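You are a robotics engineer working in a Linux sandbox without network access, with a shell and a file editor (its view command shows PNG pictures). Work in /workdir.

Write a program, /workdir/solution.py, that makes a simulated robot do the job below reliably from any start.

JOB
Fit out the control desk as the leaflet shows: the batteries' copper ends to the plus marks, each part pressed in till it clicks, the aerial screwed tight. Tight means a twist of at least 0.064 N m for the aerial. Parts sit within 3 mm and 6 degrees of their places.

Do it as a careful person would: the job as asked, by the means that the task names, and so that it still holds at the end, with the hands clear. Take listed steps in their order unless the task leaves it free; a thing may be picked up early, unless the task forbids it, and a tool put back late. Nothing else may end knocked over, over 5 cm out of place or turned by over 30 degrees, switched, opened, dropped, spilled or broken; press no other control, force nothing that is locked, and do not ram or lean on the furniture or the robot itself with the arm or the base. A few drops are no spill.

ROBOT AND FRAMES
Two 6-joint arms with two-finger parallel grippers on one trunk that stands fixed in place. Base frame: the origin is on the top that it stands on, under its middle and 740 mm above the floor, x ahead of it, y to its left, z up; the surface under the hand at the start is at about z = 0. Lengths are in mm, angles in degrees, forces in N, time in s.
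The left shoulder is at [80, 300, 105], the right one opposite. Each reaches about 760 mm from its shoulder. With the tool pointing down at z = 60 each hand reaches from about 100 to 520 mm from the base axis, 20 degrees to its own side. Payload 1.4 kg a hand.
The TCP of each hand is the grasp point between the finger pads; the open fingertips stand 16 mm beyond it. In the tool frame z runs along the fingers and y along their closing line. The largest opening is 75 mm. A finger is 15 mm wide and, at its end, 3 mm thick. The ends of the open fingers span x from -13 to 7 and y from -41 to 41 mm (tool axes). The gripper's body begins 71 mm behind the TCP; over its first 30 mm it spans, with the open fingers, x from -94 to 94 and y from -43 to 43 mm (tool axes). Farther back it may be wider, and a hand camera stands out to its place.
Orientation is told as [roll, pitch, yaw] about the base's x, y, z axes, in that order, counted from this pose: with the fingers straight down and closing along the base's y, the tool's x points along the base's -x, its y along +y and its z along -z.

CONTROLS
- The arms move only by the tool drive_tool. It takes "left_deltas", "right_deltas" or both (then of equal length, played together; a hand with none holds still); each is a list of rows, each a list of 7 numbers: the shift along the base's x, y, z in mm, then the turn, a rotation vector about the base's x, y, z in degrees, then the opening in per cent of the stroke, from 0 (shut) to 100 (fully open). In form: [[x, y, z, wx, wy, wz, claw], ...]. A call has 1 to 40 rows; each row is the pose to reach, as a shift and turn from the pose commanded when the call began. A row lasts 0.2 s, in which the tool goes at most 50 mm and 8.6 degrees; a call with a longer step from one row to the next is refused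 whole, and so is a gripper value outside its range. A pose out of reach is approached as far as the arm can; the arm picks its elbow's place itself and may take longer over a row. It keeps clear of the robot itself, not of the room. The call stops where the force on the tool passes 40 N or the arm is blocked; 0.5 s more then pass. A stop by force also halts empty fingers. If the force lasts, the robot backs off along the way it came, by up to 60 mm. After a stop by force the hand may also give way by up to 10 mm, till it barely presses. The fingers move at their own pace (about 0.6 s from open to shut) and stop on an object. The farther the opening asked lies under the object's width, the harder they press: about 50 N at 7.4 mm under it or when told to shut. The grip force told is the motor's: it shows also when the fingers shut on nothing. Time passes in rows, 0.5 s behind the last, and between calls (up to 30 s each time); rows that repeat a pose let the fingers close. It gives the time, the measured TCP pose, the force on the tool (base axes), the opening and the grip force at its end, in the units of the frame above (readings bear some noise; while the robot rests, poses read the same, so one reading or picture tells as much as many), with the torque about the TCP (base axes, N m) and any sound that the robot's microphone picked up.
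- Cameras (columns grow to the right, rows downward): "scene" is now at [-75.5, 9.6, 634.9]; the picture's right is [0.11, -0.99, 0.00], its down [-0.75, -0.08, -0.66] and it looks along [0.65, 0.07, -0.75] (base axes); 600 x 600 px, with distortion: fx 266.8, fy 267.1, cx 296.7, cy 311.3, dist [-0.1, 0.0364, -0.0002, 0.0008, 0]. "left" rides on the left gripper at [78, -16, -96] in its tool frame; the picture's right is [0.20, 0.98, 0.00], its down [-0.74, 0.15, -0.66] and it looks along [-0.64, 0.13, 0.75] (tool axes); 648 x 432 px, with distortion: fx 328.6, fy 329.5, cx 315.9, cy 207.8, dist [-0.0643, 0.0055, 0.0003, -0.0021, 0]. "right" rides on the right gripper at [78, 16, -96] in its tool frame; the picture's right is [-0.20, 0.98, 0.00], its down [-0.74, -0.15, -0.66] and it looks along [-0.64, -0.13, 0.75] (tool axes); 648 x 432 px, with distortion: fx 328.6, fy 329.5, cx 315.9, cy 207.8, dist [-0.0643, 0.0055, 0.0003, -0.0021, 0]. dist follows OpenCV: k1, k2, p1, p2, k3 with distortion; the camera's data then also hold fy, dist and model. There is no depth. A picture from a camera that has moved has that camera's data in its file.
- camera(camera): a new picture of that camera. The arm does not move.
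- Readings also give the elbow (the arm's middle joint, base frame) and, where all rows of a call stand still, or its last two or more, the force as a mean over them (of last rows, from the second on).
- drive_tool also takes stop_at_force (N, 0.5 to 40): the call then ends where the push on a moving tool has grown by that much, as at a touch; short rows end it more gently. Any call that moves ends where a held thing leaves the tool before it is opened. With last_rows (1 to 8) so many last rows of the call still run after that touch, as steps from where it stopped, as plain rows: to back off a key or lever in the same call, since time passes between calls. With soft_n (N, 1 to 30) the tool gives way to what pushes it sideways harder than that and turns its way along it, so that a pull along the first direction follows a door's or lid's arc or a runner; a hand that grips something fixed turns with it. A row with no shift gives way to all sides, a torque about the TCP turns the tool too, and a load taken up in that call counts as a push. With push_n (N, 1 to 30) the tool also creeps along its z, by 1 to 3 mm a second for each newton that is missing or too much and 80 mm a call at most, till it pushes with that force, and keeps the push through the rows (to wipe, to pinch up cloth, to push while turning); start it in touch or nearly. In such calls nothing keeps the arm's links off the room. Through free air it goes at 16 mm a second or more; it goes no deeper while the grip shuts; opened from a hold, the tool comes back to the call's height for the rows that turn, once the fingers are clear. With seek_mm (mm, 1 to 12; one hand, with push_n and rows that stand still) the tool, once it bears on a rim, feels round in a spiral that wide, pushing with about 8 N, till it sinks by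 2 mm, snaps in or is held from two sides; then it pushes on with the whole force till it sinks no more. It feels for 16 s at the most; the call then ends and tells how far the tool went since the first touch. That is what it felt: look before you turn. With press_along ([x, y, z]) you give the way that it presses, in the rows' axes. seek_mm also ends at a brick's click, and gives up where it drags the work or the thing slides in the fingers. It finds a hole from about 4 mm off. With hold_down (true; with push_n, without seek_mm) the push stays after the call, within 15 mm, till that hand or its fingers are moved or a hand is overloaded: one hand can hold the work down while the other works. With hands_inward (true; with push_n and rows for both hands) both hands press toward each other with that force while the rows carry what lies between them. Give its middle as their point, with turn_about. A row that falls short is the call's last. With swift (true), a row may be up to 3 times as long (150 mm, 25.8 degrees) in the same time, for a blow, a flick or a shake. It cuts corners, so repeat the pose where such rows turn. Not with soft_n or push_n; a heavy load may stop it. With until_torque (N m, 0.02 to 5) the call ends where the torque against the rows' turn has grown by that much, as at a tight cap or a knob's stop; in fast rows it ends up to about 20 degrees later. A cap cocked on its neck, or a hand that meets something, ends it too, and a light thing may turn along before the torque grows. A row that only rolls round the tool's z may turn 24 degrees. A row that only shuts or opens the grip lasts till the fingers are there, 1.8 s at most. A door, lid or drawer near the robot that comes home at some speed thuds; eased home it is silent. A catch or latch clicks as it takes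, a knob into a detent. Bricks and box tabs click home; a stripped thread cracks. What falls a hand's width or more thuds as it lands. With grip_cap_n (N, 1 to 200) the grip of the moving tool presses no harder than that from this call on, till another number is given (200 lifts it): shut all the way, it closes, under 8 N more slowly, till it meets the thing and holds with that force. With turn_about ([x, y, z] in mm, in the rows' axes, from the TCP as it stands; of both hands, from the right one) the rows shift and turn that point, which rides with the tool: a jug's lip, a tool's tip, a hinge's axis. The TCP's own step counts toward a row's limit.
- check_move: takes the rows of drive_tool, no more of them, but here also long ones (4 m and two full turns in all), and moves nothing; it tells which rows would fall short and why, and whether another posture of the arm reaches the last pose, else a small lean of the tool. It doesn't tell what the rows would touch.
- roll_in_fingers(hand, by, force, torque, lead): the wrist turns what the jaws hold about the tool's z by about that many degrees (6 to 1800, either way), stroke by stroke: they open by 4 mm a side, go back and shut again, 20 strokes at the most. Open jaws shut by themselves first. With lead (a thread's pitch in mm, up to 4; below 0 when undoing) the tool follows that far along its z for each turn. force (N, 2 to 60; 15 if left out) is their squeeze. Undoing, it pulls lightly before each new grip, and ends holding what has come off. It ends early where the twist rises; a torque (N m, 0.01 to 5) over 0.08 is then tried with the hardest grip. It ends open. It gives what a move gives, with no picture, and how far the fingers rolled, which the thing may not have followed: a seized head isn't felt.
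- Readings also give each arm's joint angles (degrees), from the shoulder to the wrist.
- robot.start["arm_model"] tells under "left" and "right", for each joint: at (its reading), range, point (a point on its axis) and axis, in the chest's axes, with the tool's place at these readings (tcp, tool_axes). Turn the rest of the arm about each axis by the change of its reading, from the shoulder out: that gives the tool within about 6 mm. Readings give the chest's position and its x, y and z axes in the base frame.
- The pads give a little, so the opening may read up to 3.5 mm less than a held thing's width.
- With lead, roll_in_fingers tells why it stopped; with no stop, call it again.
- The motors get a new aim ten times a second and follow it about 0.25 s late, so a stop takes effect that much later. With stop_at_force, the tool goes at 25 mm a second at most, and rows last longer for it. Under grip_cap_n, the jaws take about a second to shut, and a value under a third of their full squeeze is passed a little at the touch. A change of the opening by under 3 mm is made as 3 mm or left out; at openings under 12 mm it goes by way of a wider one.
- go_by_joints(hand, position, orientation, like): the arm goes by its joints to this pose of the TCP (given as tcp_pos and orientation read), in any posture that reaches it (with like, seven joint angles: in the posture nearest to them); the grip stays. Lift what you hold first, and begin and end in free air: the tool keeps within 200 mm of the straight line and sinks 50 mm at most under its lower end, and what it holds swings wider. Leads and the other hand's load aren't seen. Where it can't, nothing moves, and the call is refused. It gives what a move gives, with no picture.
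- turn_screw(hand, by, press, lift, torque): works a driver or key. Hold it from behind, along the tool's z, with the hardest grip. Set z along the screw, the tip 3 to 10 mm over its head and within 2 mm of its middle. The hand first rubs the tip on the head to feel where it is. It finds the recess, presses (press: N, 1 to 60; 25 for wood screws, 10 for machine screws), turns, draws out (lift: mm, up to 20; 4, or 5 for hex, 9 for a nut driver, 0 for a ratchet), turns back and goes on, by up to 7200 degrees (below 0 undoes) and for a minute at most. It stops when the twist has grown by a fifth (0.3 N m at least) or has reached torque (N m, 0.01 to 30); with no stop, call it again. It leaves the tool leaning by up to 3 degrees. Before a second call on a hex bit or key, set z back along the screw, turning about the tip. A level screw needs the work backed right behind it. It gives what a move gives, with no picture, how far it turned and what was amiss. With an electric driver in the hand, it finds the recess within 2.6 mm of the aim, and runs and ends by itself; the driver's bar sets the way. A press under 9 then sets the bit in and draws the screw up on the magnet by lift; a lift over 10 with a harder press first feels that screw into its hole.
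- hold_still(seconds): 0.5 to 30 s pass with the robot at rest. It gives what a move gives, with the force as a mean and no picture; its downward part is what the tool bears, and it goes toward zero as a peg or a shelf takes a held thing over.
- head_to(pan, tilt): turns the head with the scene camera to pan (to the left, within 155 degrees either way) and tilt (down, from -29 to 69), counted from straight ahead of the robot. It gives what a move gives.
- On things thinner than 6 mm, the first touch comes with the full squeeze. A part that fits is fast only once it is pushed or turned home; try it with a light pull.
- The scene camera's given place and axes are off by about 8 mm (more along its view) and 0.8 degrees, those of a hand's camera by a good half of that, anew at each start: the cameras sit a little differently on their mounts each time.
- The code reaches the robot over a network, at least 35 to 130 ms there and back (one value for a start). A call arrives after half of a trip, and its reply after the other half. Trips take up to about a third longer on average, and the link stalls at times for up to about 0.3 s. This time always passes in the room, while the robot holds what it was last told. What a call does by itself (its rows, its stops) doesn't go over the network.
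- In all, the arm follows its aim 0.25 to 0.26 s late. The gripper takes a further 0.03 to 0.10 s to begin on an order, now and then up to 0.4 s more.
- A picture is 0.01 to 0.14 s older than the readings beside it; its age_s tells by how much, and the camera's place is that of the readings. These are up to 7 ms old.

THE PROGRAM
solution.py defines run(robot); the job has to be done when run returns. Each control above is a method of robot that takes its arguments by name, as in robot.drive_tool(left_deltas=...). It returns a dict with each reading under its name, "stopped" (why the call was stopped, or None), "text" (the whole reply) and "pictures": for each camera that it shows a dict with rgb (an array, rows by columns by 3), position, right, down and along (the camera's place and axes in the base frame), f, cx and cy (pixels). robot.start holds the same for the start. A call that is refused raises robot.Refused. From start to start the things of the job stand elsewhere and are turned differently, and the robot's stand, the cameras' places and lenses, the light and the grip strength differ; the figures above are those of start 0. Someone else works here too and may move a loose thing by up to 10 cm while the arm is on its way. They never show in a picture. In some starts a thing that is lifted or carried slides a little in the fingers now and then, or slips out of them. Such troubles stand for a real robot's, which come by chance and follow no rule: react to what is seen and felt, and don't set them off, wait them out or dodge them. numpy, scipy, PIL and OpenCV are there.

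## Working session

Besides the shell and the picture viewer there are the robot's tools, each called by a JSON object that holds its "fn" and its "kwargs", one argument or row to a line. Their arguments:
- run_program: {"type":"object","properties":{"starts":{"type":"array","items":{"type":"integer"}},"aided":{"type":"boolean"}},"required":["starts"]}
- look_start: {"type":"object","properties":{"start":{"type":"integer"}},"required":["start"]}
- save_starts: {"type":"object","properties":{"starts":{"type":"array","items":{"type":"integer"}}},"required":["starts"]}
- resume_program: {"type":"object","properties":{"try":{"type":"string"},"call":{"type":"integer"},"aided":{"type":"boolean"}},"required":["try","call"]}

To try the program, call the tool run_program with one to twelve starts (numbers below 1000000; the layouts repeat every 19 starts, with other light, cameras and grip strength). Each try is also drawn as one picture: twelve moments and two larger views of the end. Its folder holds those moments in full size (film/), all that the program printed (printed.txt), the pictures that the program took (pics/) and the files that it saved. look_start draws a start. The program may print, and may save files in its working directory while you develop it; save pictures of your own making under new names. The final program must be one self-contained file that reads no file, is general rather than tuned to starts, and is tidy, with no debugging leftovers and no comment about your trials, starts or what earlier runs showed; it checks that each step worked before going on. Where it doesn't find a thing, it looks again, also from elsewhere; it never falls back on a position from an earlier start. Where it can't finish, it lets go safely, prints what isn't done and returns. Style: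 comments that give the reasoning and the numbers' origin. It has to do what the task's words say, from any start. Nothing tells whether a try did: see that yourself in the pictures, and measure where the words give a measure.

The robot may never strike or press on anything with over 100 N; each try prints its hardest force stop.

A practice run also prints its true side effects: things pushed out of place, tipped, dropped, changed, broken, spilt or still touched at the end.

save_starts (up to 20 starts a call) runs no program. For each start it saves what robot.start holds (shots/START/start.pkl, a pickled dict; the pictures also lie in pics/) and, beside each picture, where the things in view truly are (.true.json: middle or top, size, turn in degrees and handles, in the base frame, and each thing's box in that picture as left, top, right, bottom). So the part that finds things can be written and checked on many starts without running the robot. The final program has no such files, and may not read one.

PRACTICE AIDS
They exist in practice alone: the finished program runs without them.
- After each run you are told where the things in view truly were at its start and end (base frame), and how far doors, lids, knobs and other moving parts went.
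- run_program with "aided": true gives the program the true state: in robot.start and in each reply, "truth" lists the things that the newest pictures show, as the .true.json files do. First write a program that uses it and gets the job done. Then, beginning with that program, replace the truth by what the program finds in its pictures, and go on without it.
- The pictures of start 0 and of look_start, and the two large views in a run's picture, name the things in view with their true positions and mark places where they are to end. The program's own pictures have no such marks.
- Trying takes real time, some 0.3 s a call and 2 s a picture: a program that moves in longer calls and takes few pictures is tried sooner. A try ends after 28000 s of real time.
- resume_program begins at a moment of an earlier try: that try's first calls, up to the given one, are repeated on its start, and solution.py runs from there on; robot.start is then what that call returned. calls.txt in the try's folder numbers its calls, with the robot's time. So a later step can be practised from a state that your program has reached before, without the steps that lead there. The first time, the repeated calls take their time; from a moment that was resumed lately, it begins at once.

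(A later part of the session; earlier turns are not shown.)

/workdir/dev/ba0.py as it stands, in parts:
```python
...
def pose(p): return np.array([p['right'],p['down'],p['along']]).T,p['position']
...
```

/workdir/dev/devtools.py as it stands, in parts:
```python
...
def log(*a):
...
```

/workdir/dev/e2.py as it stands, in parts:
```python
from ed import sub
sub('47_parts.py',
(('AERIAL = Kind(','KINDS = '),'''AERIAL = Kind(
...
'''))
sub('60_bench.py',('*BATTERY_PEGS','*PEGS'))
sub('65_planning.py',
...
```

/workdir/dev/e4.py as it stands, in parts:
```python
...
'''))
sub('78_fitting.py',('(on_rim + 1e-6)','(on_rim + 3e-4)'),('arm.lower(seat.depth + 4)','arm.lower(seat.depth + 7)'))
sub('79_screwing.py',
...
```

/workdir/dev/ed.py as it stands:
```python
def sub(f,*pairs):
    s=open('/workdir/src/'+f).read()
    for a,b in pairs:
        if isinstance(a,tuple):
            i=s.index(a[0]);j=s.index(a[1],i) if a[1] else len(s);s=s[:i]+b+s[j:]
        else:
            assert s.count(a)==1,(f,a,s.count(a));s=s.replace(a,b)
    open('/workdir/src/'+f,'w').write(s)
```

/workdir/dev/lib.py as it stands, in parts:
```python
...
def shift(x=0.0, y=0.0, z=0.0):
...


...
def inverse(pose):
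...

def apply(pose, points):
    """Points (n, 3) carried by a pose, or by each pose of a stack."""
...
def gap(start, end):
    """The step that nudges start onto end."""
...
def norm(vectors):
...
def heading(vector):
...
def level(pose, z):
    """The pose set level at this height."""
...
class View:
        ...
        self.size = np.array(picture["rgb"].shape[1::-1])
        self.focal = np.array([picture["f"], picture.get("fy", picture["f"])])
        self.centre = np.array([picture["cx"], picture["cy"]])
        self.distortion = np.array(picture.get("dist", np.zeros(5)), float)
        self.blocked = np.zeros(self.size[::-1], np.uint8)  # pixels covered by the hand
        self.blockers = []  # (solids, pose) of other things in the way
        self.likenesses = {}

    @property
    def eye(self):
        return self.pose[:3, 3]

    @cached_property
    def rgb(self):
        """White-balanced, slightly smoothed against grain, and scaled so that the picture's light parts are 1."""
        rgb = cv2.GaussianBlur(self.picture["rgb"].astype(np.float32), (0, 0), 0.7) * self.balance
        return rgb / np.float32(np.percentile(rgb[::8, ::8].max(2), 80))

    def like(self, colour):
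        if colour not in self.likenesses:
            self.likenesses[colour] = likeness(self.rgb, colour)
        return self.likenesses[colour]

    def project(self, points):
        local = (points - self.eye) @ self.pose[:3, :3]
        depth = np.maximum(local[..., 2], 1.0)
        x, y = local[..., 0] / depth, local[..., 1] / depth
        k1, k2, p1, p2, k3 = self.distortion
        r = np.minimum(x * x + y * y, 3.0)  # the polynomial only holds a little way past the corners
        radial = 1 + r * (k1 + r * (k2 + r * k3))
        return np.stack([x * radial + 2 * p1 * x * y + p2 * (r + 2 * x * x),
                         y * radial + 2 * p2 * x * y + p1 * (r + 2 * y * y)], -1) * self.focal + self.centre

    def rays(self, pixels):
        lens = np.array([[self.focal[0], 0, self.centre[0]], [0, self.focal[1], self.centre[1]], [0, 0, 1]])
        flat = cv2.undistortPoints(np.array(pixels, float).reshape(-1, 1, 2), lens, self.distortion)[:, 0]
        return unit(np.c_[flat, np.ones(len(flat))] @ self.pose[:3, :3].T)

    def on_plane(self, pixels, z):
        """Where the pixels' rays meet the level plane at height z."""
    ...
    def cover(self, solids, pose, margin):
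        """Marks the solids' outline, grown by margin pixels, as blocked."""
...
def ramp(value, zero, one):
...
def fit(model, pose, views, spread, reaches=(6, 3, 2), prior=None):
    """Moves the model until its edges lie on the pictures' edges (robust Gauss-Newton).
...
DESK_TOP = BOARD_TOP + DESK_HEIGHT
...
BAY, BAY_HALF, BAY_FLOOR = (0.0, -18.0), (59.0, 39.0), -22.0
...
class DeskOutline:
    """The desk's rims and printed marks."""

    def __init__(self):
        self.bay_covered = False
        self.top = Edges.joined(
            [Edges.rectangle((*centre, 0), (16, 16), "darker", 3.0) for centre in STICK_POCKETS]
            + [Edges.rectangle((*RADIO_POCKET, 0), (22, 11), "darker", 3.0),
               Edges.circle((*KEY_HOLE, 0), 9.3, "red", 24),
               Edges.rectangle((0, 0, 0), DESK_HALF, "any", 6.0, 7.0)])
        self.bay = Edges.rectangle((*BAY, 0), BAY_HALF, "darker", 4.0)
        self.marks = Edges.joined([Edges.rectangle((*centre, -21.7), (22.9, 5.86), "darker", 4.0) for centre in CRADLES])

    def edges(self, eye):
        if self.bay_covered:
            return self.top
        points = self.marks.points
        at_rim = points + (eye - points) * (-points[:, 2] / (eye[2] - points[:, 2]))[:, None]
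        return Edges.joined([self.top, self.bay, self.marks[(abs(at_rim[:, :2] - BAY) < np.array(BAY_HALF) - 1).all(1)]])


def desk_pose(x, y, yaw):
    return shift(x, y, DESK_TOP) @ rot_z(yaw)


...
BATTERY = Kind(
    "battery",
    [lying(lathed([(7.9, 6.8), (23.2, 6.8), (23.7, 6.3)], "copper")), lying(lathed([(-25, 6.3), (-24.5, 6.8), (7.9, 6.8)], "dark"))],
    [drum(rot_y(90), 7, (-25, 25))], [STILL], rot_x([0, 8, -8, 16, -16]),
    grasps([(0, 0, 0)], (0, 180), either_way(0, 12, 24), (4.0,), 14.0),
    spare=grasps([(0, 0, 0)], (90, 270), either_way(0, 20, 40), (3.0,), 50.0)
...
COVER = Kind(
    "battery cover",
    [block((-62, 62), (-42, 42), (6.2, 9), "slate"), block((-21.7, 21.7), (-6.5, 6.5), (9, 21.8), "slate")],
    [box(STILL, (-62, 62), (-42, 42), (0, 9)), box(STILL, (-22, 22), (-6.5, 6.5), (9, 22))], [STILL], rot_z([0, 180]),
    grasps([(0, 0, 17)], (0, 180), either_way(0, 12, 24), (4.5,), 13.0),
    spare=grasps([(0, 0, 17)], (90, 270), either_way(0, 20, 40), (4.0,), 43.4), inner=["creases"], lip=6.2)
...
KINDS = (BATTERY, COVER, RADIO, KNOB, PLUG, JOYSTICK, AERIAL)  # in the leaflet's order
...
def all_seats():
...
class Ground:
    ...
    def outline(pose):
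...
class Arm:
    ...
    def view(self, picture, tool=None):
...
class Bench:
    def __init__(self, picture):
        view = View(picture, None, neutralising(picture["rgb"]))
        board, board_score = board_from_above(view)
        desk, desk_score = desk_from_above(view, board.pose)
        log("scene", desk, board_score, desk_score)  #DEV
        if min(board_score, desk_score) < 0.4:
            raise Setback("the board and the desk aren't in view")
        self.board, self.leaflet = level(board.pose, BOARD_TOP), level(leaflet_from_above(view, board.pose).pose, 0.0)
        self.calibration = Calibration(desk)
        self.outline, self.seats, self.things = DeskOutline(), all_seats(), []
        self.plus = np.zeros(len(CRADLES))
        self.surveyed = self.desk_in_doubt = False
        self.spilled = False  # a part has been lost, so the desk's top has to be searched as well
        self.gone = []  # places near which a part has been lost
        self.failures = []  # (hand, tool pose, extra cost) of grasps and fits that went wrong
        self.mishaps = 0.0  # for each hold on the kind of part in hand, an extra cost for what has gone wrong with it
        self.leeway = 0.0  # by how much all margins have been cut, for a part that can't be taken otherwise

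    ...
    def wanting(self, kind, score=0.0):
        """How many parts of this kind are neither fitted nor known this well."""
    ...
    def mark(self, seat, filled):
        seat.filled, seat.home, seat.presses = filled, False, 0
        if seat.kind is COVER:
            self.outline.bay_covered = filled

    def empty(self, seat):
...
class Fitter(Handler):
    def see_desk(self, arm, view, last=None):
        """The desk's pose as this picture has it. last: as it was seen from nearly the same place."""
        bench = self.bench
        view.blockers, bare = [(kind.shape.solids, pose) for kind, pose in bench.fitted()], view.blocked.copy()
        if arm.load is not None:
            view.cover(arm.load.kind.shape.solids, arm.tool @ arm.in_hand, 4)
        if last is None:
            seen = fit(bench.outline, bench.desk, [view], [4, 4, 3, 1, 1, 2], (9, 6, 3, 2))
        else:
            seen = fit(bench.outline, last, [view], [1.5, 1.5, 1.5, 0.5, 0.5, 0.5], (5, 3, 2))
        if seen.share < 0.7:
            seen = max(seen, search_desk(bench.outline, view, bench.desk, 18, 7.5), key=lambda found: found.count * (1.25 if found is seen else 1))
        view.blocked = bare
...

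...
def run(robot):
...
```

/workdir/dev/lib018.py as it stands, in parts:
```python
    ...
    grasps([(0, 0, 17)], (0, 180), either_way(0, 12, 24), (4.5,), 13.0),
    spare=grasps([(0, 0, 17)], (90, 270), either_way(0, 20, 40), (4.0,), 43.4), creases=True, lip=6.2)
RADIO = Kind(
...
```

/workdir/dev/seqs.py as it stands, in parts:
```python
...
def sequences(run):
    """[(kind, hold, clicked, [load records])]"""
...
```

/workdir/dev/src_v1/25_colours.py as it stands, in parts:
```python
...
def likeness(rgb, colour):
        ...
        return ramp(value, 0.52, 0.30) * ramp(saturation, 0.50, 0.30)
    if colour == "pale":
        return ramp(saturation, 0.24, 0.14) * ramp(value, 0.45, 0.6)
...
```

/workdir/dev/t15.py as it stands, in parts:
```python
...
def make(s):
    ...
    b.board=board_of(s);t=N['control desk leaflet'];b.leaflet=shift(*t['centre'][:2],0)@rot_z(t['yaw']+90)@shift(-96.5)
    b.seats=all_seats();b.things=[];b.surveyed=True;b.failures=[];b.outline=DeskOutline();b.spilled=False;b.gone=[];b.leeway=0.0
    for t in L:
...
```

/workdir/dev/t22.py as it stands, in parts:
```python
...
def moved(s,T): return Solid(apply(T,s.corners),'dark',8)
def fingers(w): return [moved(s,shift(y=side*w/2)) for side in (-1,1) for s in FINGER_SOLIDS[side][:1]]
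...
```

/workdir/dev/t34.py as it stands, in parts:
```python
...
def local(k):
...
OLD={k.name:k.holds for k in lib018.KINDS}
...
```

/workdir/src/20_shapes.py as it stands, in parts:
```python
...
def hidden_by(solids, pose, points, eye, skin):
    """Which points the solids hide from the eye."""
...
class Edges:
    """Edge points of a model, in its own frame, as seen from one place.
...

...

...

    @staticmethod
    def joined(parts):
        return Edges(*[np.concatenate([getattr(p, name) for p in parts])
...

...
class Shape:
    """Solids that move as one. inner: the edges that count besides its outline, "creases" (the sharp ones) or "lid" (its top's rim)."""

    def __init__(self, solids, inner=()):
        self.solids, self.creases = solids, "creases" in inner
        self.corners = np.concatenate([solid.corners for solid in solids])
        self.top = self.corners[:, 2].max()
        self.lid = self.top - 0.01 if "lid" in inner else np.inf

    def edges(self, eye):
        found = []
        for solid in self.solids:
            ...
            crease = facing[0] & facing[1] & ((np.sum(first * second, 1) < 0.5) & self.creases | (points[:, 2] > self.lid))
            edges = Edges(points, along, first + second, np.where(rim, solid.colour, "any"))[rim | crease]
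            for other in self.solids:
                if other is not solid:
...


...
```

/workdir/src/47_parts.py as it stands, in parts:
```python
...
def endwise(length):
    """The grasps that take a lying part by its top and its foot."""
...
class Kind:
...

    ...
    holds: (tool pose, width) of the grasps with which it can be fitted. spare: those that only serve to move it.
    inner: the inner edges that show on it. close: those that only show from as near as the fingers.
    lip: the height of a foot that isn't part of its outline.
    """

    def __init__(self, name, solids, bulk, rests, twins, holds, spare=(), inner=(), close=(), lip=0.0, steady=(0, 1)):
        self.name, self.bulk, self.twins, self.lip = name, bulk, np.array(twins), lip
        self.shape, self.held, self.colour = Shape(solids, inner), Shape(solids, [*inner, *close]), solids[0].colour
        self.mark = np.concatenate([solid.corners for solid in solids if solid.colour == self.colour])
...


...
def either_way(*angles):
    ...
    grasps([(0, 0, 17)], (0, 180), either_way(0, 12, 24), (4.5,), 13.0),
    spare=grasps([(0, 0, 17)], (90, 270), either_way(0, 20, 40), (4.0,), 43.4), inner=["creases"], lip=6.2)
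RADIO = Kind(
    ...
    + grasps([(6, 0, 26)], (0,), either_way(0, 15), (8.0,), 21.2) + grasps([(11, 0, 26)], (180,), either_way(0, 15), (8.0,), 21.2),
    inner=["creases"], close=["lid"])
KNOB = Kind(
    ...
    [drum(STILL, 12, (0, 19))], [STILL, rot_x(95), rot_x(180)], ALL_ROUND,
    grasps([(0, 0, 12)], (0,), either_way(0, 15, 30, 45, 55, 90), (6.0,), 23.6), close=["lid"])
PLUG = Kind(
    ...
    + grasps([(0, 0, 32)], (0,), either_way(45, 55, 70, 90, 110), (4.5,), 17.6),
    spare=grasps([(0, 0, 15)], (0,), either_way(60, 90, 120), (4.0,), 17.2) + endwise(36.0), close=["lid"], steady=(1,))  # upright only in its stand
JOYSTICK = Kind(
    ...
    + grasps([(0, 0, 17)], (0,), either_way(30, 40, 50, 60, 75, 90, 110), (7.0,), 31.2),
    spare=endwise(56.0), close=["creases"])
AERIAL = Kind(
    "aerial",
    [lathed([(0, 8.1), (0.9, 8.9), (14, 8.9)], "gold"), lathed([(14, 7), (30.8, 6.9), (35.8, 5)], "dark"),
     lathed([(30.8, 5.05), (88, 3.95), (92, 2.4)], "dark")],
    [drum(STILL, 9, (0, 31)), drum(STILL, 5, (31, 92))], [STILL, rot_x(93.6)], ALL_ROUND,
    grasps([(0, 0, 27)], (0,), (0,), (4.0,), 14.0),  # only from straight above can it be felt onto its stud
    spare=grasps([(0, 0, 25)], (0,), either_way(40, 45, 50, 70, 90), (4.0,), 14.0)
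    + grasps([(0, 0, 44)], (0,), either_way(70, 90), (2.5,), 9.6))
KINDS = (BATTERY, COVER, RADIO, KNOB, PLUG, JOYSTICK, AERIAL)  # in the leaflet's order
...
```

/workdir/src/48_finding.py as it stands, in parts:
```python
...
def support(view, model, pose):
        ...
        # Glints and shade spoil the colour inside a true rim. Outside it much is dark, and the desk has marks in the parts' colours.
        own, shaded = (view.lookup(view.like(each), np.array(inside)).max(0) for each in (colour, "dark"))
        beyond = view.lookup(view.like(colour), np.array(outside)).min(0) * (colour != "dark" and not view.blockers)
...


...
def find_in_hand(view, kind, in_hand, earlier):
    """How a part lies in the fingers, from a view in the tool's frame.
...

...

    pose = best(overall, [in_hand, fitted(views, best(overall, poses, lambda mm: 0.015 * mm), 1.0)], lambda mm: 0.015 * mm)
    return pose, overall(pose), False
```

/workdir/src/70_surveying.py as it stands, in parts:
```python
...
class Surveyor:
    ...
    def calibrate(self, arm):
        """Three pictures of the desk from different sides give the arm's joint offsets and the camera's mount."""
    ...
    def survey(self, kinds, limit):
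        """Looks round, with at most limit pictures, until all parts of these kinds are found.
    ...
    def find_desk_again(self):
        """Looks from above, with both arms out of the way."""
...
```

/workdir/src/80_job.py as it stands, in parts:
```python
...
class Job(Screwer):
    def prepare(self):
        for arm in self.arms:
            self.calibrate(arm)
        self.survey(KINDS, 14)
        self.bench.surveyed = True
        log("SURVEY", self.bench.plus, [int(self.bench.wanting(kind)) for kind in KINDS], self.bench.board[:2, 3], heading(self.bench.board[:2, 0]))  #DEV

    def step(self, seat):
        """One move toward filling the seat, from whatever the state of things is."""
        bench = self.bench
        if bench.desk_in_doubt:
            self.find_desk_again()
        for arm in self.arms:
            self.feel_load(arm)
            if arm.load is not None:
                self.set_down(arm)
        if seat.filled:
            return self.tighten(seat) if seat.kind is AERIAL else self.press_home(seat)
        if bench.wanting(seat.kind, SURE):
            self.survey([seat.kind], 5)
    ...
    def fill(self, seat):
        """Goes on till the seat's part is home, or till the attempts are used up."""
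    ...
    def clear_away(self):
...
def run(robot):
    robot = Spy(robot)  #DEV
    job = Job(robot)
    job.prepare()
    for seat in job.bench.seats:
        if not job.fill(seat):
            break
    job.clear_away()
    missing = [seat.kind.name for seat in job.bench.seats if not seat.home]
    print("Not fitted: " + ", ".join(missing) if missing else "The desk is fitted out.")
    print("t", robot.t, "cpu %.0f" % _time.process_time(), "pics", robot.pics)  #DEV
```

View /workdir/v/a.png

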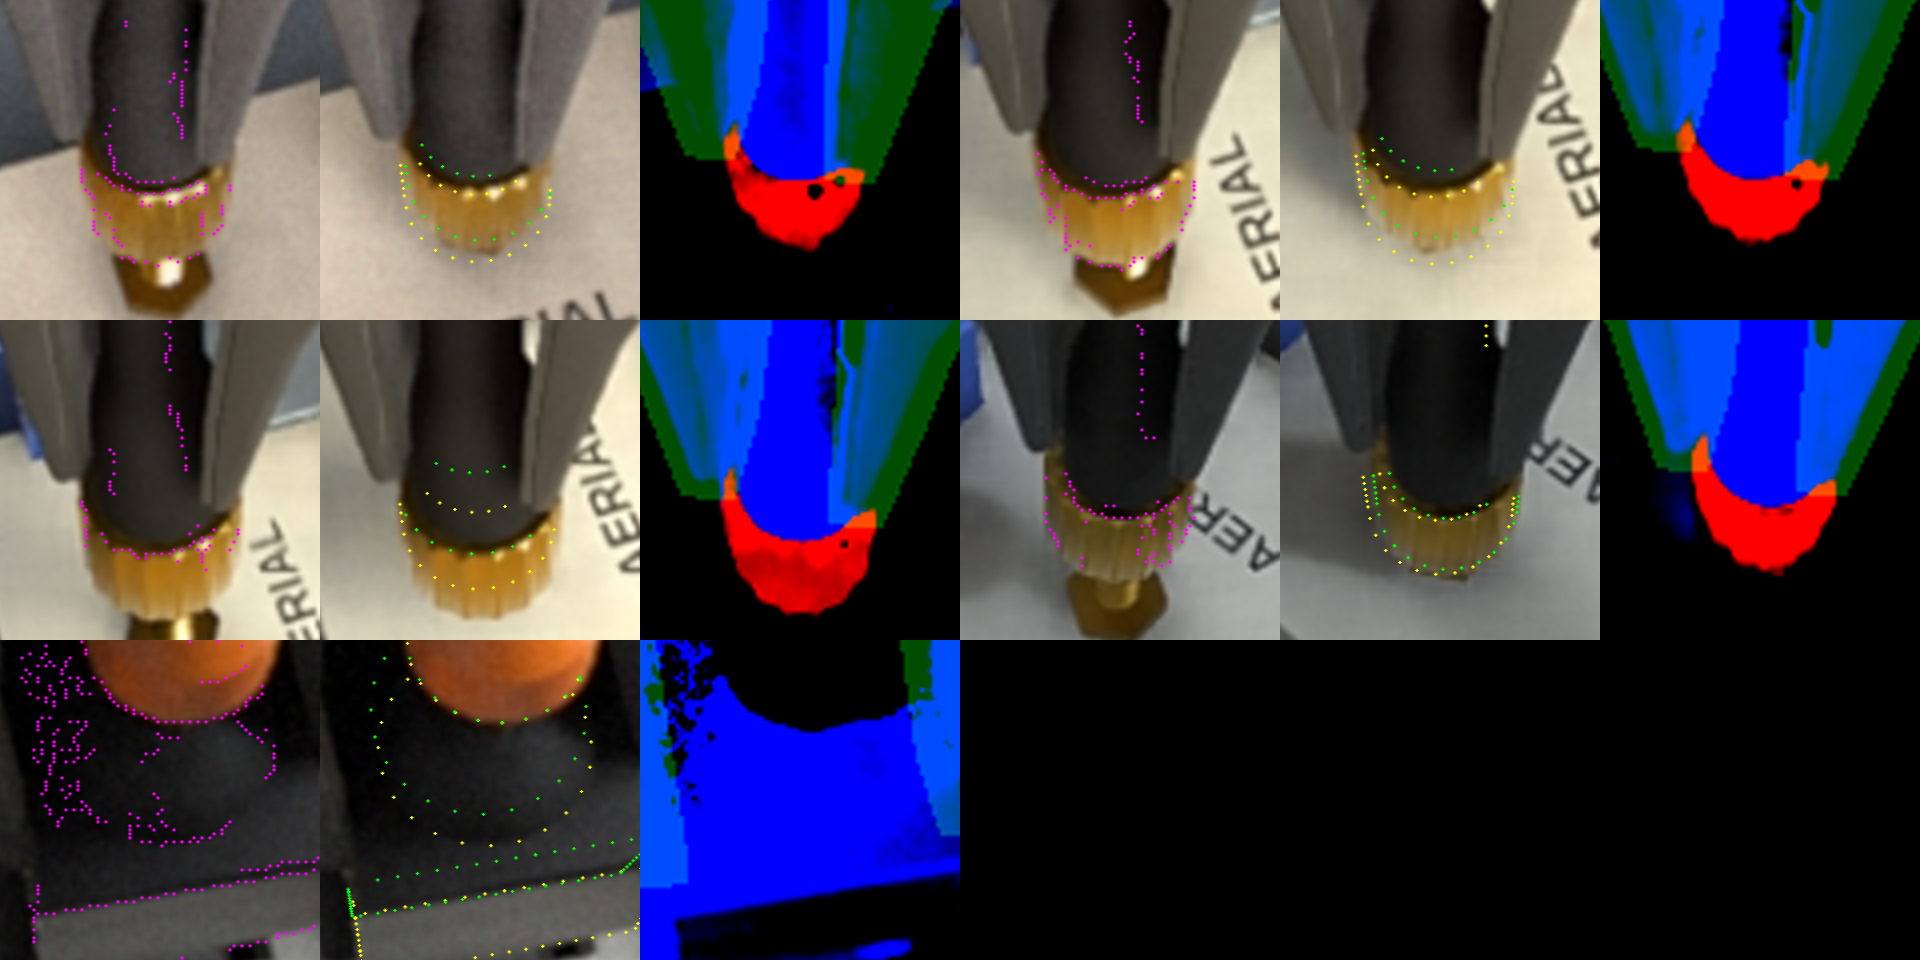

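```bash
cd /workdir/dev; cat > /tmp/e.py <<'E'
from ed import sub
sub('20_shapes.py',
('''    """Solids that move as one. inner: the edges that count besides its outline, "creases" (the sharp ones) or "lid" (its top's rim)."""

    def __init__(self, solids, inner=()):
        self.solids, self.creases = solids, "creases" in inner
''','''    """Solids that move as one, and which of their edges count.

    Besides the outline: with creases, the sharp edges inside it; with lid, the rim of the top face. span: only those between these heights.
    """

    def __init__(self, solids, creases=False, lid=False, span=(-np.inf, np.inf)):
        self.solids, self.creases, self.span = solids, creases, span
'''),
('if "lid" in inner else','if lid else'),
('''"any"))[rim | crease]
''','''"any"))
            edges = edges[(rim | crease) & (points[:, 2] > self.span[0]) & (points[:, 2] < self.span[1])]
'''))
sub('47_parts.py',
("spare=(), inner=(), close=(), lip=0.0","spare=(), creases=False, held=(), lip=0.0"),
("Shape(solids, inner), Shape(solids, [*inner, *close])","Shape(solids, creases), Shape(solids, **dict({\"creases\": creases}, **dict(held)))"),
("    inner: the inner edges that show on it. close: those that only show from as near as the fingers.\n","    held: which edges to go by when it is in the fingers, as for a Shape.\n"),
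("43.4), inner=[\"creases\"], lip","43.4), creases=True, lip"),
("    inner=[\"creases\"], close=[\"lid\"])","    creases=True, held={\"lid\": True})"),
("23.6), close=[\"lid\"])","23.6), held={\"lid\": True})"),
("endwise(36.0), close=[\"lid\"],","endwise(36.0), held={\"lid\": True},"),
("close=[\"creases\"])","held={\"creases\": True})"),
("either_way(70, 90), (2.5,), 9.6))","either_way(70, 90), (2.5,), 9.6),\n    held={\"span\": (2, np.inf)})  # the shiny nut's foot mirrors the desk"),
("Shape(solids, **dict({\"creases\": creases}, **dict(held)))","Shape(solids, **{\"creases\": creases, **(held or {})})"),
("held=(), lip","held=None, lip"))
sub('25_colours.py',
('''    if colour == "pale":''','''    if colour == "dim":  # a dark thing in any light
        return ramp(value, 0.90, 0.60) * ramp(saturation, 0.50, 0.30)
    if colour == "pale":'''))
sub('48_finding.py',
('for each in (colour, "dark"))','for each in (colour.replace("dark", "dim"), "dark"))'),
("lambda mm: 0.015 * mm), 1.0)], lambda mm: 0.015 * mm)","lambda mm: 0.025 * mm), 1.0)], lambda mm: 0.025 * mm)"))
E
PYTHONPATH=. python3 /tmp/e.py; python3 build.py; cat > t47.py <<'E'
# aerial in hand: estimates against the planned hold
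from t34 import *
def one(run):
    out=[]
    for kind,hold,ok,L in sequences(run):
        if kind is not AERIAL: continue
        ih=H=inverse(OLD[kind.name][hold]);earlier=[];o=[]
        for k in L[:7]:
            v=local(k);new,sc,moved=find_in_hand(v,kind,ih,earlier)
            g=gap(H@shift(z=10),new@shift(z=10));o.append(f'{g[0]:.1f},{g[2]:.1f},{g[4]:.0f}/{sc:.1f}' if new is not ih else '=')
            ih=new;earlier=[v] if moved else earlier+[v]
        out.append(run[-2:]+' '+' '.join(o))
    return out
if __name__=='__main__':
    if sys.argv[1]=='norod': AERIAL.held.span=(2,31)
    for r in Pool(2).map(one,sorted(os.path.basename(r) for r in glob.glob('/workdir/runs/018*')),1):
        for l in r[:4]: print(l)
E
time python3 t47.py rod;  python3 t47.py norod
```

```text
40 0.1,0.1,-0/0.6 0.3,0.0,0/0.5 0.5,-0.0,-0/0.5 = = =
43 -0.7,0.0,0/0.7 -0.3,-0.5,1/0.8 -0.1,-0.5,1/0.8 = = -2.8,1.2,-2/0.6
44 -1.3,0.2,-1/0.4 -1.2,0.1,-1/0.3 -1.1,0.1,-0/0.4 -1.4,0.4,-0/0.5 -1.4,0.6,-0/0.6 = =
44 -0.1,-0.2,0/0.3 -0.1,-0.1,0/0.3 = -0.8,0.8,-1/0.2 -0.8,0.9,-2/0.3 -1.6,2.0,-4/0.4
45 -0.1,1.6,-3/0.8 -0.4,2.1,-2/0.8 -0.2,2.1,-2/0.8 -0.3,2.2,-2/0.8 -0.2,2.2,-1/0.8 -1.0,2.1,-4/0.7
47 0.4,1.0,-1/0.5 0.6,0.9,1/0.5 0.3,1.3,1/0.6 0.8,0.6,0/0.7 = = =
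51 2.3,-1.5,3/0.3 2.4,-1.4,3/0.3 2.4,-1.4,4/0.4 2.2,-0.9,4/0.5 2.0,-0.7,4/0.5 = =
53 -0.0,0.1,-0/0.6 -0.2,0.5,-1/0.6 -0.4,0.5,0/0.6 -0.4,0.7,0/0.7 = -0.5,0.8,0/0.7 -0.6,0.9,0/0.7
54 -0.6,1.5,-0/0.6 -0.4,1.4,-0/0.6 = = -0.2,1.3,-0/0.6 = 0.4,1.6,1/0.5
55 0.3,0.3,-0/0.7 0.3,0.5,0/0.8 0.4,0.5,1/0.7 -1.1,2.4,-1/0.7 = -0.7,2.1,0/0.8 -0.7,2.2,1/0.7
55 1.0,0.6,-1/0.2 0.9,1.4,-2/0.2 0.7,3.1,5/0.3 = 0.7,3.3,5/0.4 = 0.4,3.5,5/0.4
55 0.3,0.2,-0/0.7 = 0.4,0.2,-0/0.6 = = = 0.7,-0.1,1/0.2
55 1.0,1.2,1/0.7 1.0,1.6,2/0.7 0.7,2.0,2/0.7 0.8,1.9,2/0.7 2.6,-0.9,3/0.5 2.4,-0.7,4/0.4 2.6,-0.9,5/0.5
40 0.1,0.1,-0/0.6 0.1,0.1,-0/0.6 = -0.3,0.6,-1/0.6 = =
43 -1.8,1.1,-3/0.7 -1.6,0.8,-2/0.7 -1.4,0.8,-2/0.7 = = -1.9,0.7,-2/0.3
44 -1.8,-0.1,-7/0.6 -2.0,0.3,-7/0.6 -2.0,-0.0,-8/0.6 -2.1,0.3,-7/0.6 -2.2,0.5,-7/0.6 -2.3,0.7,-7/0.7 =
44 -0.8,0.6,-2/0.5 = -1.2,0.8,-4/0.6 -1.5,1.3,-4/0.6 -1.6,1.5,-5/0.8 -1.9,2.1,-6/0.8
45 -0.2,1.5,-3/0.6 0.1,1.4,-2/0.8 0.3,1.2,-2/0.8 0.4,1.3,-1/0.7 0.4,1.5,-0/0.7 0.1,1.0,-1/0.5
47 0.7,0.5,-1/0.7 0.8,0.4,-1/0.6 0.5,0.7,-1/0.7 0.2,1.3,-1/0.7 = -0.1,1.8,-2/0.7 -0.1,1.6,-2/0.7
51 -0.2,1.4,-3/0.6 -0.1,1.3,-3/0.7 -0.1,1.5,-2/0.7 -0.3,1.8,-3/0.7 = -1.5,3.3,-4/0.8 -1.5,3.4,-5/0.8
53 -0.0,0.1,-0/0.6 -0.2,0.5,-1/0.6 = = = = -0.8,0.8,-2/0.6
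54 -1.0,1.5,-3/0.6 -0.8,1.4,-3/0.6 = -0.9,1.5,-3/0.6 -1.1,1.8,-3/0.6 = -1.0,2.6,-4/0.6
55 0.2,0.4,-1/0.6 0.1,0.7,0/0.6 = -1.0,2.2,-1/0.6 -1.2,2.4,-2/0.6 -1.1,2.6,-1/0.7 =
55 1.0,0.5,-1/0.4 = = 0.9,0.9,-1/0.5 0.8,1.5,-1/0.5 0.9,1.5,-1/0.2 -0.1,3.2,-1/0.5
55 0.3,0.2,-0/0.7 0.3,0.5,-0/0.5 = 0.4,0.3,-0/0.5 = 0.6,0.6,0/0.4 1.0,0.2,1/0.2
55 0.6,1.1,-1/0.6 0.8,1.1,0/0.5 0.5,1.3,0/0.6 0.7,1.2,0/0.6 1.1,0.6,0/0.4 = 1.1,0.8,1/0.3
real	1m33.862s
user	2m13.415s
sys	0m4.800s
```

```bash
cd /workdir/dev; cat > /tmp/e.py <<'E'
from ed import sub
sub('48_finding.py',
("1.0)], lambda mm: 0.025 * mm)","1.0)],\n                lambda mm: 0.025 * mm + 0.04 * (mm > 0))"))
sub('20_shapes.py',
('''    @staticmethod
    def joined(''','''    def moved(self, pose):
        turn = pose[:3, :3].T
        return Edges(apply(pose, self.points), self.along @ turn, self.outward @ turn, self.colours)

    @staticmethod
    def joined('''))
sub('45_desk.py',
(('''    """The desk's rims and printed marks."""''','''        self.top = Edges.joined('''),
'''    """The desk's rims and printed marks, and the parts that are in its seats."""

    def __init__(self, seats=()):
        self.seats = seats
'''),
(('''    def edges(self, eye):
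        if self.bay_covered:''','''def desk_pose('''),
'''    @property
    def bay_covered(self):
        return any(seat.filled and seat.kind is COVER for seat in self.seats)

    def edges(self, eye):
        found, fitted = [self.top], [seat for seat in self.seats if seat.filled]
        if not self.bay_covered:
            points = self.marks.points
            at_rim = points + (eye - points) * (-points[:, 2] / (eye[2] - points[:, 2]))[:, None]
            found += [self.bay, self.marks[(abs(at_rim[:, :2] - BAY) < np.array(BAY_HALF) - 1).all(1)]]
        for seat in fitted:
            if seat.home and PARTS:
                edges = seat.kind.shape.edges(apply(inverse(seat.local), [eye])[0]).moved(seat.local)[::PARTS]
                found.append(edges[edges.points[:, 2] > 1])
        edges = Edges.joined(found)
        for seat in fitted:
            edges = edges[~hidden_by(seat.kind.shape.solids, seat.local, edges.points, eye, -0.1)]
        return edges


PARTS = 2


'''))
sub('60_bench.py',
("        self.outline, self.seats, self.things = DeskOutline(), all_seats(), []\n","        self.seats, self.things = all_seats(), []\n        self.outline = DeskOutline(self.seats)\n"),
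('''        if seat.kind is COVER:
            self.outline.bay_covered = filled
''',""))
sub('78_fitting.py',
("        view.blockers, bare = [(kind.shape.solids, pose) for kind, pose in bench.fitted()], view.blocked.copy()\n","        bare = view.blocked.copy()\n"))
E
PYTHONPATH=. python3 /tmp/e.py; python3 build.py; sed -i 's/b.outline=DeskOutline()/b.outline=DeskOutline(b.seats)/' t15.py; cat > t48.py <<'E'
# desk fits in the line-ups with and without the fitted parts' edges
from seqs import *
import lib
from multiprocessing import Pool
def one(run):
    out=[]
    for kind,hold,ok,L in sequences(run):
        L=[k for k in L if k['desk'] is not None]
        if not ok or kind in (BATTERY,COVER) or len(L)<3: continue
        seats=all_seats();at=(inverse(L[-1]['desk'])@L[-1]['pose'])[:3,3]
        i=min(range(len(seats)),key=lambda i:norm(seats[i].local[:2,3]-at[:2])+999*(seats[i].kind is not kind))
        for s in seats[:i]: s.filled=s.home=True
        M=DeskOutline(seats);r=[]
        for lib.PARTS in (0,3,1):
            d=None;P=[];sh=[]
            for k in L:
                v=copy.copy(k['view']);v.blockers=[];v.blocked=v.blocked.copy();v.cover(kind.shape.solids,k['pose'],4)
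                f=fit(M,level(L[0]['desk'],DESK_TOP),[v],[4,4,3,1,1,2],(9,6,3,2)) if d is None else fit(M,d,[v],[1.5,1.5,1.5,.5,.5,.5],(5,3,2))
                d=f.pose;P.append((d@seats[i].local)[:3,3]);sh.append((f.share,f.count))
            P=np.array(P);g=gap(d@seats[i].local,L[-1]['pose'])
            r+=[norm(P[1:]-P[:-1]).mean(),norm(g[:2]),*np.min(sh,0)]
        out.append((kind.name,*r))
    return out
if __name__=='__main__':
    res=sum(Pool(2).map(one,sorted(os.path.basename(r) for r in glob.glob('/workdir/runs/018*') if r[-2:] not in('55','56','48')),1),[])
    for n in K:
        a=np.array([r[1:] for r in res if r[0]==n]).reshape(-1,3,4)
        for j in range(3*(len(a)>0)):
            b=a[:,j];print(n[:8],len(a),'jitter %.2f max %.1f | aside %.2f max %.1f | share med %.2f min %.2f | count min %.0f'%(b[:,0].mean(),b[:,0].max(),b[:,1].mean(),b[:,1].max(),np.median(b[:,2]),b[:,2].min(),b[:,3].min()))
E
time python3 t48.py
```

```text
radio mo 9 jitter 0.85 max 1.3 | aside 0.49 max 0.8 | share med 0.99 min 0.92 | count min 76
radio mo 9 jitter 0.85 max 1.3 | aside 0.51 max 0.9 | share med 0.88 min 0.83 | count min 120
radio mo 9 jitter 0.88 max 1.3 | aside 0.60 max 1.1 | share med 0.84 min 0.75 | count min 200
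trim kno 9 jitter 0.85 max 1.4 | aside 0.30 max 0.7 | share med 0.97 min 0.91 | count min 98
trim kno 9 jitter 0.88 max 1.5 | aside 0.34 max 0.9 | share med 0.85 min 0.78 | count min 137
trim kno 9 jitter 0.89 max 1.5 | aside 0.44 max 1.0 | share med 0.83 min 0.70 | count min 236
arming p 9 jitter 1.51 max 2.0 | aside 2.41 max 9.0 | share med 0.94 min 0.52 | count min 39
arming p 9 jitter 1.55 max 2.0 | aside 2.63 max 9.0 | share med 0.85 min 0.51 | count min 62
arming p 9 jitter 1.50 max 2.0 | aside 2.70 max 8.6 | share med 0.75 min 0.57 | count min 109
joystick 16 jitter 0.93 max 1.7 | aside 0.58 max 1.3 | share med 0.94 min 0.11 | count min 11
joystick 16 jitter 0.95 max 1.6 | aside 0.56 max 1.4 | share med 0.82 min 0.18 | count min 30
joystick 16 jitter 0.97 max 1.7 | aside 0.53 max 1.1 | share med 0.75 min 0.19 | count min 58
aerial 8 jitter 1.15 max 1.6 | aside 1.48 max 3.3 | share med 0.93 min 0.82 | count min 54
aerial 8 jitter 1.16 max 1.5 | aside 1.40 max 3.7 | share med 0.78 min 0.71 | count min 99
aerial 8 jitter 1.30 max 1.5 | aside 1.44 max 3.8 | share med 0.76 min 0.66 | count min 149
real	0m50.433s
user	1m29.776s
sys	0m4.421s
```

```bash
cd /workdir/dev; cat > /tmp/e.py <<'E'
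from ed import sub
sub('20_shapes.py',(("    def moved(self, pose):","    @staticmethod\n    def joined("),""))
sub('45_desk.py',
("printed marks, and the parts that are in its seats.","printed marks, as far as the parts in its seats leave them in view."),
(("        found, fitted = [self.top]","def desk_pose("),
'''        edges = self.top
        if not self.bay_covered:
            points = self.marks.points
            at_rim = points + (eye - points) * (-points[:, 2] / (eye[2] - points[:, 2]))[:, None]
            edges = Edges.joined([edges, self.bay, self.marks[(abs(at_rim[:, :2] - BAY) < np.array(BAY_HALF) - 1).all(1)]])
        for seat in self.seats:
            if seat.filled:
                edges = edges[~hidden_by(seat.kind.shape.solids, seat.local, edges.points, eye, 0.0)]
        return edges


'''))
sub('80_job.py',
(("    job = Job(robot)","    missing ="),
'''    try:
        job = Job(robot)
    except Setback as setback:
        return print(f"Nothing is fitted: {setback}.")
    if job.prepare():
        for seat in job.bench.seats:  # in the leaflet's order, so none is skipped
            if not job.fill(seat):
                break
    job.clear_away()
'''),
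(("    def prepare(self):","    def step("),
'''    def prepare(self):
        """Calibrates both arms and looks round. Tells whether that worked."""
        waiting = list(self.arms)
        for _ in range(3):
            try:
                while waiting:
                    self.calibrate(waiting[0])
                    del waiting[0]
                self.survey(KINDS, 14)
                self.bench.surveyed = True
                log("SURVEY", self.bench.plus, [int(self.bench.wanting(kind)) for kind in KINDS], self.bench.board[:2, 3], heading(self.bench.board[:2, 0]))  #DEV
                return True
            except (Setback, self.robot.Refused) as setback:
                print(f"Looking round: {setback}")
                with suppress(Setback, self.robot.Refused):
                    self.find_desk_again()
        return False

'''))
E
PYTHONPATH=. python3 /tmp/e.py; cd ..; cat src/80_job.py | sed -n 28,75p; grep -n "pictures, tried" -A3 src/70_surveying.py; python3 dev/build.py -; cd dev; timeout 900 python3 t15.py 3 10 11 17 2>&1 | tail
```

```text
    def step(self, seat):
        """One move toward filling the seat, from whatever the state of things is."""
        bench = self.bench
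        if bench.desk_in_doubt:
            self.find_desk_again()
        for arm in self.arms:
            self.feel_load(arm)
            if arm.load is not None:
                self.set_down(arm)
        if seat.filled:
            return self.tighten(seat) if seat.kind is AERIAL else self.press_home(seat)
        if bench.wanting(seat.kind, SURE):
            self.survey([seat.kind], 5)
        plan = best_plan(bench, self.arms, seat)
        if plan is None:
            bench.failures.clear()
            if bench.loose(seat.kind):
                bench.leeway = min(bench.leeway + 1.5, 4.5)
            for thing in bench.loose(seat.kind):
                bench.doubt(thing)
            raise Setback(f"no {seat.kind.name} is found that can be taken")
        log("PLAN", seat.kind.name, plan.thing.place, plan.arm.hand, plan.hold, plan.cost, plan.stopover is not None)  #DEV
        try:
            self.take(plan)
            if plan.stopover is None:
                self.fit_in(plan.arm, seat, self.put_on if seat.kind is AERIAL else self.press_in)
            else:
                self.set_down(plan.arm, plan.stopover)
        except Setback as setback:
            bench.mishaps[plan.hold] += 3 if isinstance(setback, OutOfReach) else 12
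            raise

    def fill(self, seat):
        """Goes on till the seat's part is home, or till the attempts are used up."""
        self.bench.leeway, self.bench.mishaps, attempts = 0.0, np.zeros(len(seat.kind.holds)), 0
        while not seat.home and attempts < ATTEMPTS:
            attempts += 1
            try:
                self.step(seat)
            except (Setback, self.robot.Refused) as setback:
                log("SETBACK", setback)  #DEV
                print(f"{seat.kind.name}: {setback}")
                attempts -= 0.75 * isinstance(setback, OutOfReach)  # nothing has been moved for such a try
                for arm in self.arms:
                    self.withdraw(arm)
        return seat.home

71:        pictures, tried, views, mounted = [self.robot.start["pictures"][arm.hand]], [], [], 0.0
72-        while len(views) < 3:
73-            if len(tried) >= min(8, len(postures)):
74-                raise Setback(f"the {arm.hand} hand's camera doesn't find the desk")
3 bat:l5/9 bat:l5/11 bat:l0/19 bat:l0/26 bat:r0/3 rad:r20/147>r16/86>r0/4 tri:r2/5 arm:r1/17 joy:l5/92>l0/16 joy:r13/158>r5/97>r1/17 aer:l0/5 5s
10 bat:l0/6 bat:l0/13 bat:l0/26 bat:l5/77>l0/9 bat:r2/7 rad:l5/126>l0/21 tri:r2/8 arm:r7/120 joy:r5/113>l1/21 joy:l11/160>l7/95>r0/10 aer:l0/6 10s
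11 bat:l0/6 bat:l0/7 bat:l6/33 bat:l15/89>l0/6 bat:r2/10 rad:r1/14 tri:l0/3 arm:l22/138>l8/39 joy:l5/91>l0/5 joy:l5/96>l0/14 aer:l0/2 5s
17 bat:l0/6 bat:l0/10 bat:l0/29 bat:l5/82>l0/14 bat:r2/5 rad:r27/107>l8/46 tri:r2/8 arm:r2/11 joy:l7/88>l0/6 joy:r14/154>r5/93>r1/19 aer:l0/3 5s
```

{"fn": "run_program", "kwargs": {
  "starts": [57,58,60,61,63,65,67,68,69,71,74,75]
}}

```text
start 57: the program ran to its end; ended at 1343 s after 992 calls; force stops 5, the hardest at 41 N; side effects: none; picture: runs/019_start57/film.png
truly, at the start (base frame, mm): control desk middle [324.0, 73.0, 35.0], turned -104.0 degrees; battery middle [202.0, 290.0, 16.0], turned -54.0 degrees; battery middle [256.0, 244.0, 16.0], turned 89.0 degrees; battery middle [302.0, 244.0, 16.0], turned -91.0 degrees; battery middle [453.0, 67.0, 16.0], turned -37.0 degrees; battery cover middle [401.0, -240.0, 20.0], turned 95.0 degrees; radio module middle [314.0, -232.0, 22.0], turned 74.0 degrees; trim knob middle [234.0, -121.0, 19.0], turned 106.0 degrees; arming plug middle [246.0, -191.0, 18.0], turned 28.0 degrees; joystick module middle [439.0, 241.0, 25.0], turned -14.0 degrees; joystick module middle [313.0, -109.0, 25.0], turned 133.0 degrees; aerial middle [352.0, 316.0, 55.0], turned -91.0 degrees; teal t-shirt middle [293.0, -461.0, 32.0], its own corners (two of the hem, then the upper outer ends) [[214.0, -465.0, 1.0], [286.0, -457.0, 1.0], [342.0, -559.0, 1.0], [238.0, -384.0, 1.0]], the middle of its top edge [377.0, -483.0, 5.0], 21% lying open; radio board middle [318.0, 38.0, 12.0], turned -91.0 degrees; duster middle [281.0, 564.0, 18.0], its own corners [[375.0, 616.0, 5.0], [372.0, 529.0, 10.0], [190.0, 557.0, 1.0], [243.0, 650.0, 1.0]], 25% lying open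; control desk leaflet middle [602.0, 43.0, 133.0], turned -88.0 degrees
truly, at the end (base frame, mm): control desk middle [326.0, 73.0, 35.0], turned -105.0 degrees; battery cover middle [308.0, 77.0, 52.0], turned 75.0 degrees; radio module middle [378.0, 92.0, 50.0], turned -105.0 degrees; trim knob middle [360.0, 29.0, 59.0], turned 66.0 degrees; arming plug middle [346.0, -23.0, 52.0], turned -133.0 degrees; joystick module middle [204.0, 117.0, 37.0], turned 118.0 degrees; joystick module middle [319.0, 167.0, 52.0], turned 75.0 degrees; aerial middle [353.0, 316.0, 55.0], turned -91.0 degrees; teal t-shirt middle [293.0, -461.0, 32.0], its own corners (two of the hem, then the upper outer ends) [[214.0, -465.0, 1.0], [286.0, -457.0, 1.0], [342.0, -559.0, 1.0], [238.0, -384.0, 1.0]], the middle of its top edge [377.0, -483.0, 5.0], 21% lying open; duster middle [281.0, 564.0, 18.0], its own corners [[375.0, 616.0, 5.0], [372.0, 529.0, 10.0], [190.0, 557.0, 1.0], [243.0, 650.0, 1.0]], 25% lying open
battery: the battery doesn't click
trim knob: the trim knob doesn't click
trim knob: the trim knob doesn't click
arming plug: the arming plug doesn't click
arming plug: the arming plug doesn't click
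joystick module: the joystick module isn't in its seat
joystick module: the joystick module isn't as it was last seen
joystick module: the joystick module isn't as it was last seen
joystick module: the joystick module can't be fitted as it lies in the fingers
joystick module: the joystick module can't be fitted as it lies in the fingers
joystick module: stopped in row 3 (left hand): the force on the tool passed its limit at 40 N (the readings are from after the stop); the commanded pose is now the measured one
joystick module: the desk isn't where it was
joystick module: stopped in row 2 (left hand): the force on the tool passed its limit at 41 N (the readings are from after the stop); the commanded pose is now the measured one
joystick module: the joystick module can't be fitted as it lies in the fingers
joystick module: the joystick module isn't as it was last seen
joystick module: stopped in row 1 (left hand): the force on the tool passed its limit at 40 N (the readings are from after the stop); the commanded pose is now the measured one
joystick module: the joystick module isn't as it was last seen
Not fitted: joystick module, joystick module, aerial
t 1343.4 cpu 267 pics 208

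start 58: the program ran to its end; ended at 440 s after 316 calls; force stops 0; side effects: co cover is still touched; picture: runs/019_start58/film.png
truly, at the start (base frame, mm): control desk middle [262.0, 67.0, 35.0], turned 87.0 degrees; battery middle [172.0, 333.0, 16.0], turned -93.0 degrees; battery middle [205.0, 245.0, 16.0], turned 90.0 degrees; battery middle [387.0, 251.0, 16.0], turned 15.0 degrees; battery middle [406.0, 134.0, 16.0], turned -66.0 degrees; battery cover middle [417.0, -248.0, 20.0], turned 169.0 degrees; radio module middle [242.0, -221.0, 26.0], turned -75.0 degrees; trim knob middle [162.0, -164.0, 19.0], turned 93.0 degrees; arming plug middle [162.0, -210.0, 28.0], turned -90.0 degrees; joystick module middle [384.0, 18.0, 25.0], turned 129.0 degrees; joystick module middle [235.0, -145.0, 37.0], turned -102.0 degrees; aerial middle [300.0, 318.0, 55.0], turned -90.0 degrees; teal t-shirt middle [243.0, -461.0, 32.0], its own corners (two of the hem, then the upper outer ends) [[164.0, -465.0, 1.0], [236.0, -457.0, 1.0], [292.0, -559.0, 1.0], [188.0, -384.0, 1.0]], the middle of its top edge [327.0, -483.0, 5.0], 21% lying open; control desk leaflet middle [554.0, 44.0, 133.0], turned -91.0 degrees; radio board middle [270.0, 40.0, 12.0], turned -90.0 degrees; duster middle [231.0, 564.0, 18.0], its own corners [[325.0, 616.0, 5.0], [322.0, 529.0, 10.0], [140.0, 557.0, 1.0], [193.0, 650.0, 1.0]], 25% lying open
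truly, at the end (base frame, mm): control desk middle [262.0, 67.0, 35.0], turned 87.0 degrees; battery middle [264.0, 95.0, 32.0], turned 87.0 degrees; battery middle [262.0, 39.0, 32.0], turned 87.0 degrees; battery middle [298.0, 93.0, 32.0], turned 87.0 degrees; battery middle [296.0, 37.0, 32.0], turned 87.0 degrees; battery cover middle [289.0, -403.0, 386.0], turned 152.0 degrees; radio module middle [242.0, -222.0, 26.0], turned -75.0 degrees; trim knob middle [162.0, -164.0, 19.0], turned 93.0 degrees; arming plug middle [162.0, -210.0, 28.0], turned -90.0 degrees; joystick module middle [384.0, 18.0, 25.0], turned 129.0 degrees; joystick module middle [235.0, -145.0, 37.0], turned -102.0 degrees; aerial middle [300.0, 318.0, 55.0], turned -90.0 degrees; teal t-shirt middle [243.0, -461.0, 32.0], its own corners (two of the hem, then the upper outer ends) [[164.0, -465.0, 1.0], [236.0, -457.0, 1.0], [292.0, -559.0, 1.0], [188.0, -384.0, 1.0]], the middle of its top edge [327.0, -483.0, 5.0], 21% lying open; duster middle [231.0, 564.0, 18.0], its own corners [[325.0, 616.0, 5.0], [322.0, 529.0, 10.0], [140.0, 557.0, 1.0], [193.0, 650.0, 1.0]], 25% lying open
battery cover: the battery cover doesn't go into its socket
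battery cover: there is nowhere to set the battery cover down
battery cover: there is nowhere to set the battery cover down
battery cover: there is nowhere to set the battery cover down
battery cover: there is nowhere to set the battery cover down
battery cover: there is nowhere to set the battery cover down
battery cover: there is nowhere to set the battery cover down
battery cover: there is nowhere to set the battery cover down
battery cover: there is nowhere to set the battery cover down
battery cover: there is nowhere to set the battery cover down
battery cover: there is nowhere to set the battery cover down
battery cover: there is nowhere to set the battery cover down
battery cover: there is nowhere to set the battery cover down
battery cover: there is nowhere to set the battery cover down
battery cover: there is nowhere to set the battery cover down
battery cover: there is nowhere to set the battery cover down
Not fitted: battery cover, radio module, trim knob, arming plug, joystick module, joystick module, aerial
t 440.3 cpu 93 pics 60

start 60: the program ran to its end; ended at 916 s after 651 calls; force stops 0; side effects: none; picture: runs/019_start60/film.png
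truly, at the start (base frame, mm): control desk middle [259.0, -52.0, 35.0], turned 17.0 degrees; battery middle [123.0, 172.0, 16.0], turned 41.0 degrees; battery middle [190.0, 145.0, 16.0], turned 34.0 degrees; battery middle [309.0, 145.0, 16.0], turned 179.0 degrees; battery middle [385.0, 110.0, 16.0], turned -43.0 degrees; battery cover middle [345.0, -232.0, 20.0], turned -87.0 degrees; radio module middle [263.0, -272.0, 22.0], turned -4.0 degrees; trim knob middle [165.0, -194.0, 19.0], turned 101.0 degrees; arming plug middle [162.0, -260.0, 28.0], turned -90.0 degrees; joystick module middle [387.0, 183.0, 25.0], turned 99.0 degrees; joystick module middle [226.0, -196.0, 25.0], turned 33.0 degrees; aerial middle [300.0, 268.0, 55.0], turned -90.0 degrees; control desk leaflet middle [536.0, 50.0, 133.0], turned -89.0 degrees; teal t-shirt middle [243.0, -511.0, 32.0], its own corners (two of the hem, then the upper outer ends) [[164.0, -515.0, 1.0], [236.0, -507.0, 1.0], [292.0, -609.0, 1.0], [188.0, -434.0, 1.0]], the middle of its top edge [327.0, -533.0, 5.0], 21% lying open; duster middle [231.0, 514.0, 18.0], its own corners [[325.0, 566.0, 5.0], [322.0, 479.0, 10.0], [140.0, 507.0, 1.0], [193.0, 600.0, 1.0]], 25% lying open; radio board middle [270.0, -10.0, 12.0], turned -90.0 degrees
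truly, at the end (base frame, mm): control desk middle [259.0, -52.0, 35.0], turned 17.0 degrees; battery cover middle [264.0, -69.0, 52.0], turned -164.0 degrees; radio module middle [215.0, -17.0, 50.0], turned 17.0 degrees; trim knob middle [279.0, 0.0, 59.0], turned -92.0 degrees; arming plug middle [331.0, 15.0, 52.0], turned -139.0 degrees; joystick module middle [178.0, -94.0, 62.0], turned -74.0 degrees; joystick module middle [349.0, -43.0, 61.0], turned -164.0 degrees; aerial middle [160.0, -35.0, 96.0], turned -59.0 degrees; teal t-shirt middle [243.0, -511.0, 32.0], its own corners (two of the hem, then the upper outer ends) [[164.0, -515.0, 1.0], [236.0, -507.0, 1.0], [292.0, -609.0, 1.0], [188.0, -434.0, 1.0]], the middle of its top edge [327.0, -533.0, 5.0], 21% lying open; duster middle [231.0, 514.0, 18.0], its own corners [[325.0, 566.0, 5.0], [322.0, 479.0, 10.0], [140.0, 507.0, 1.0], [193.0, 600.0, 1.0]], 25% lying open
battery: the battery isn't as it was last seen
battery: the arm can't get that close to itself
battery: the arm can't get that close to itself
battery: the arm can't get that close to itself
battery: the arm can't get that close to itself
battery: the arm can't get that close to itself
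battery: the arm can't get that close to itself
battery: the arm can't get that close to itself
battery: the arm can't get that close to itself
battery: no battery is found that can be taken
The desk is fitted out.
t 915.9 cpu 146 pics 122

start 61: the program ran to its end; ended at 289 s after 187 calls; force stops 0; side effects: none; picture: runs/019_start61/film.png
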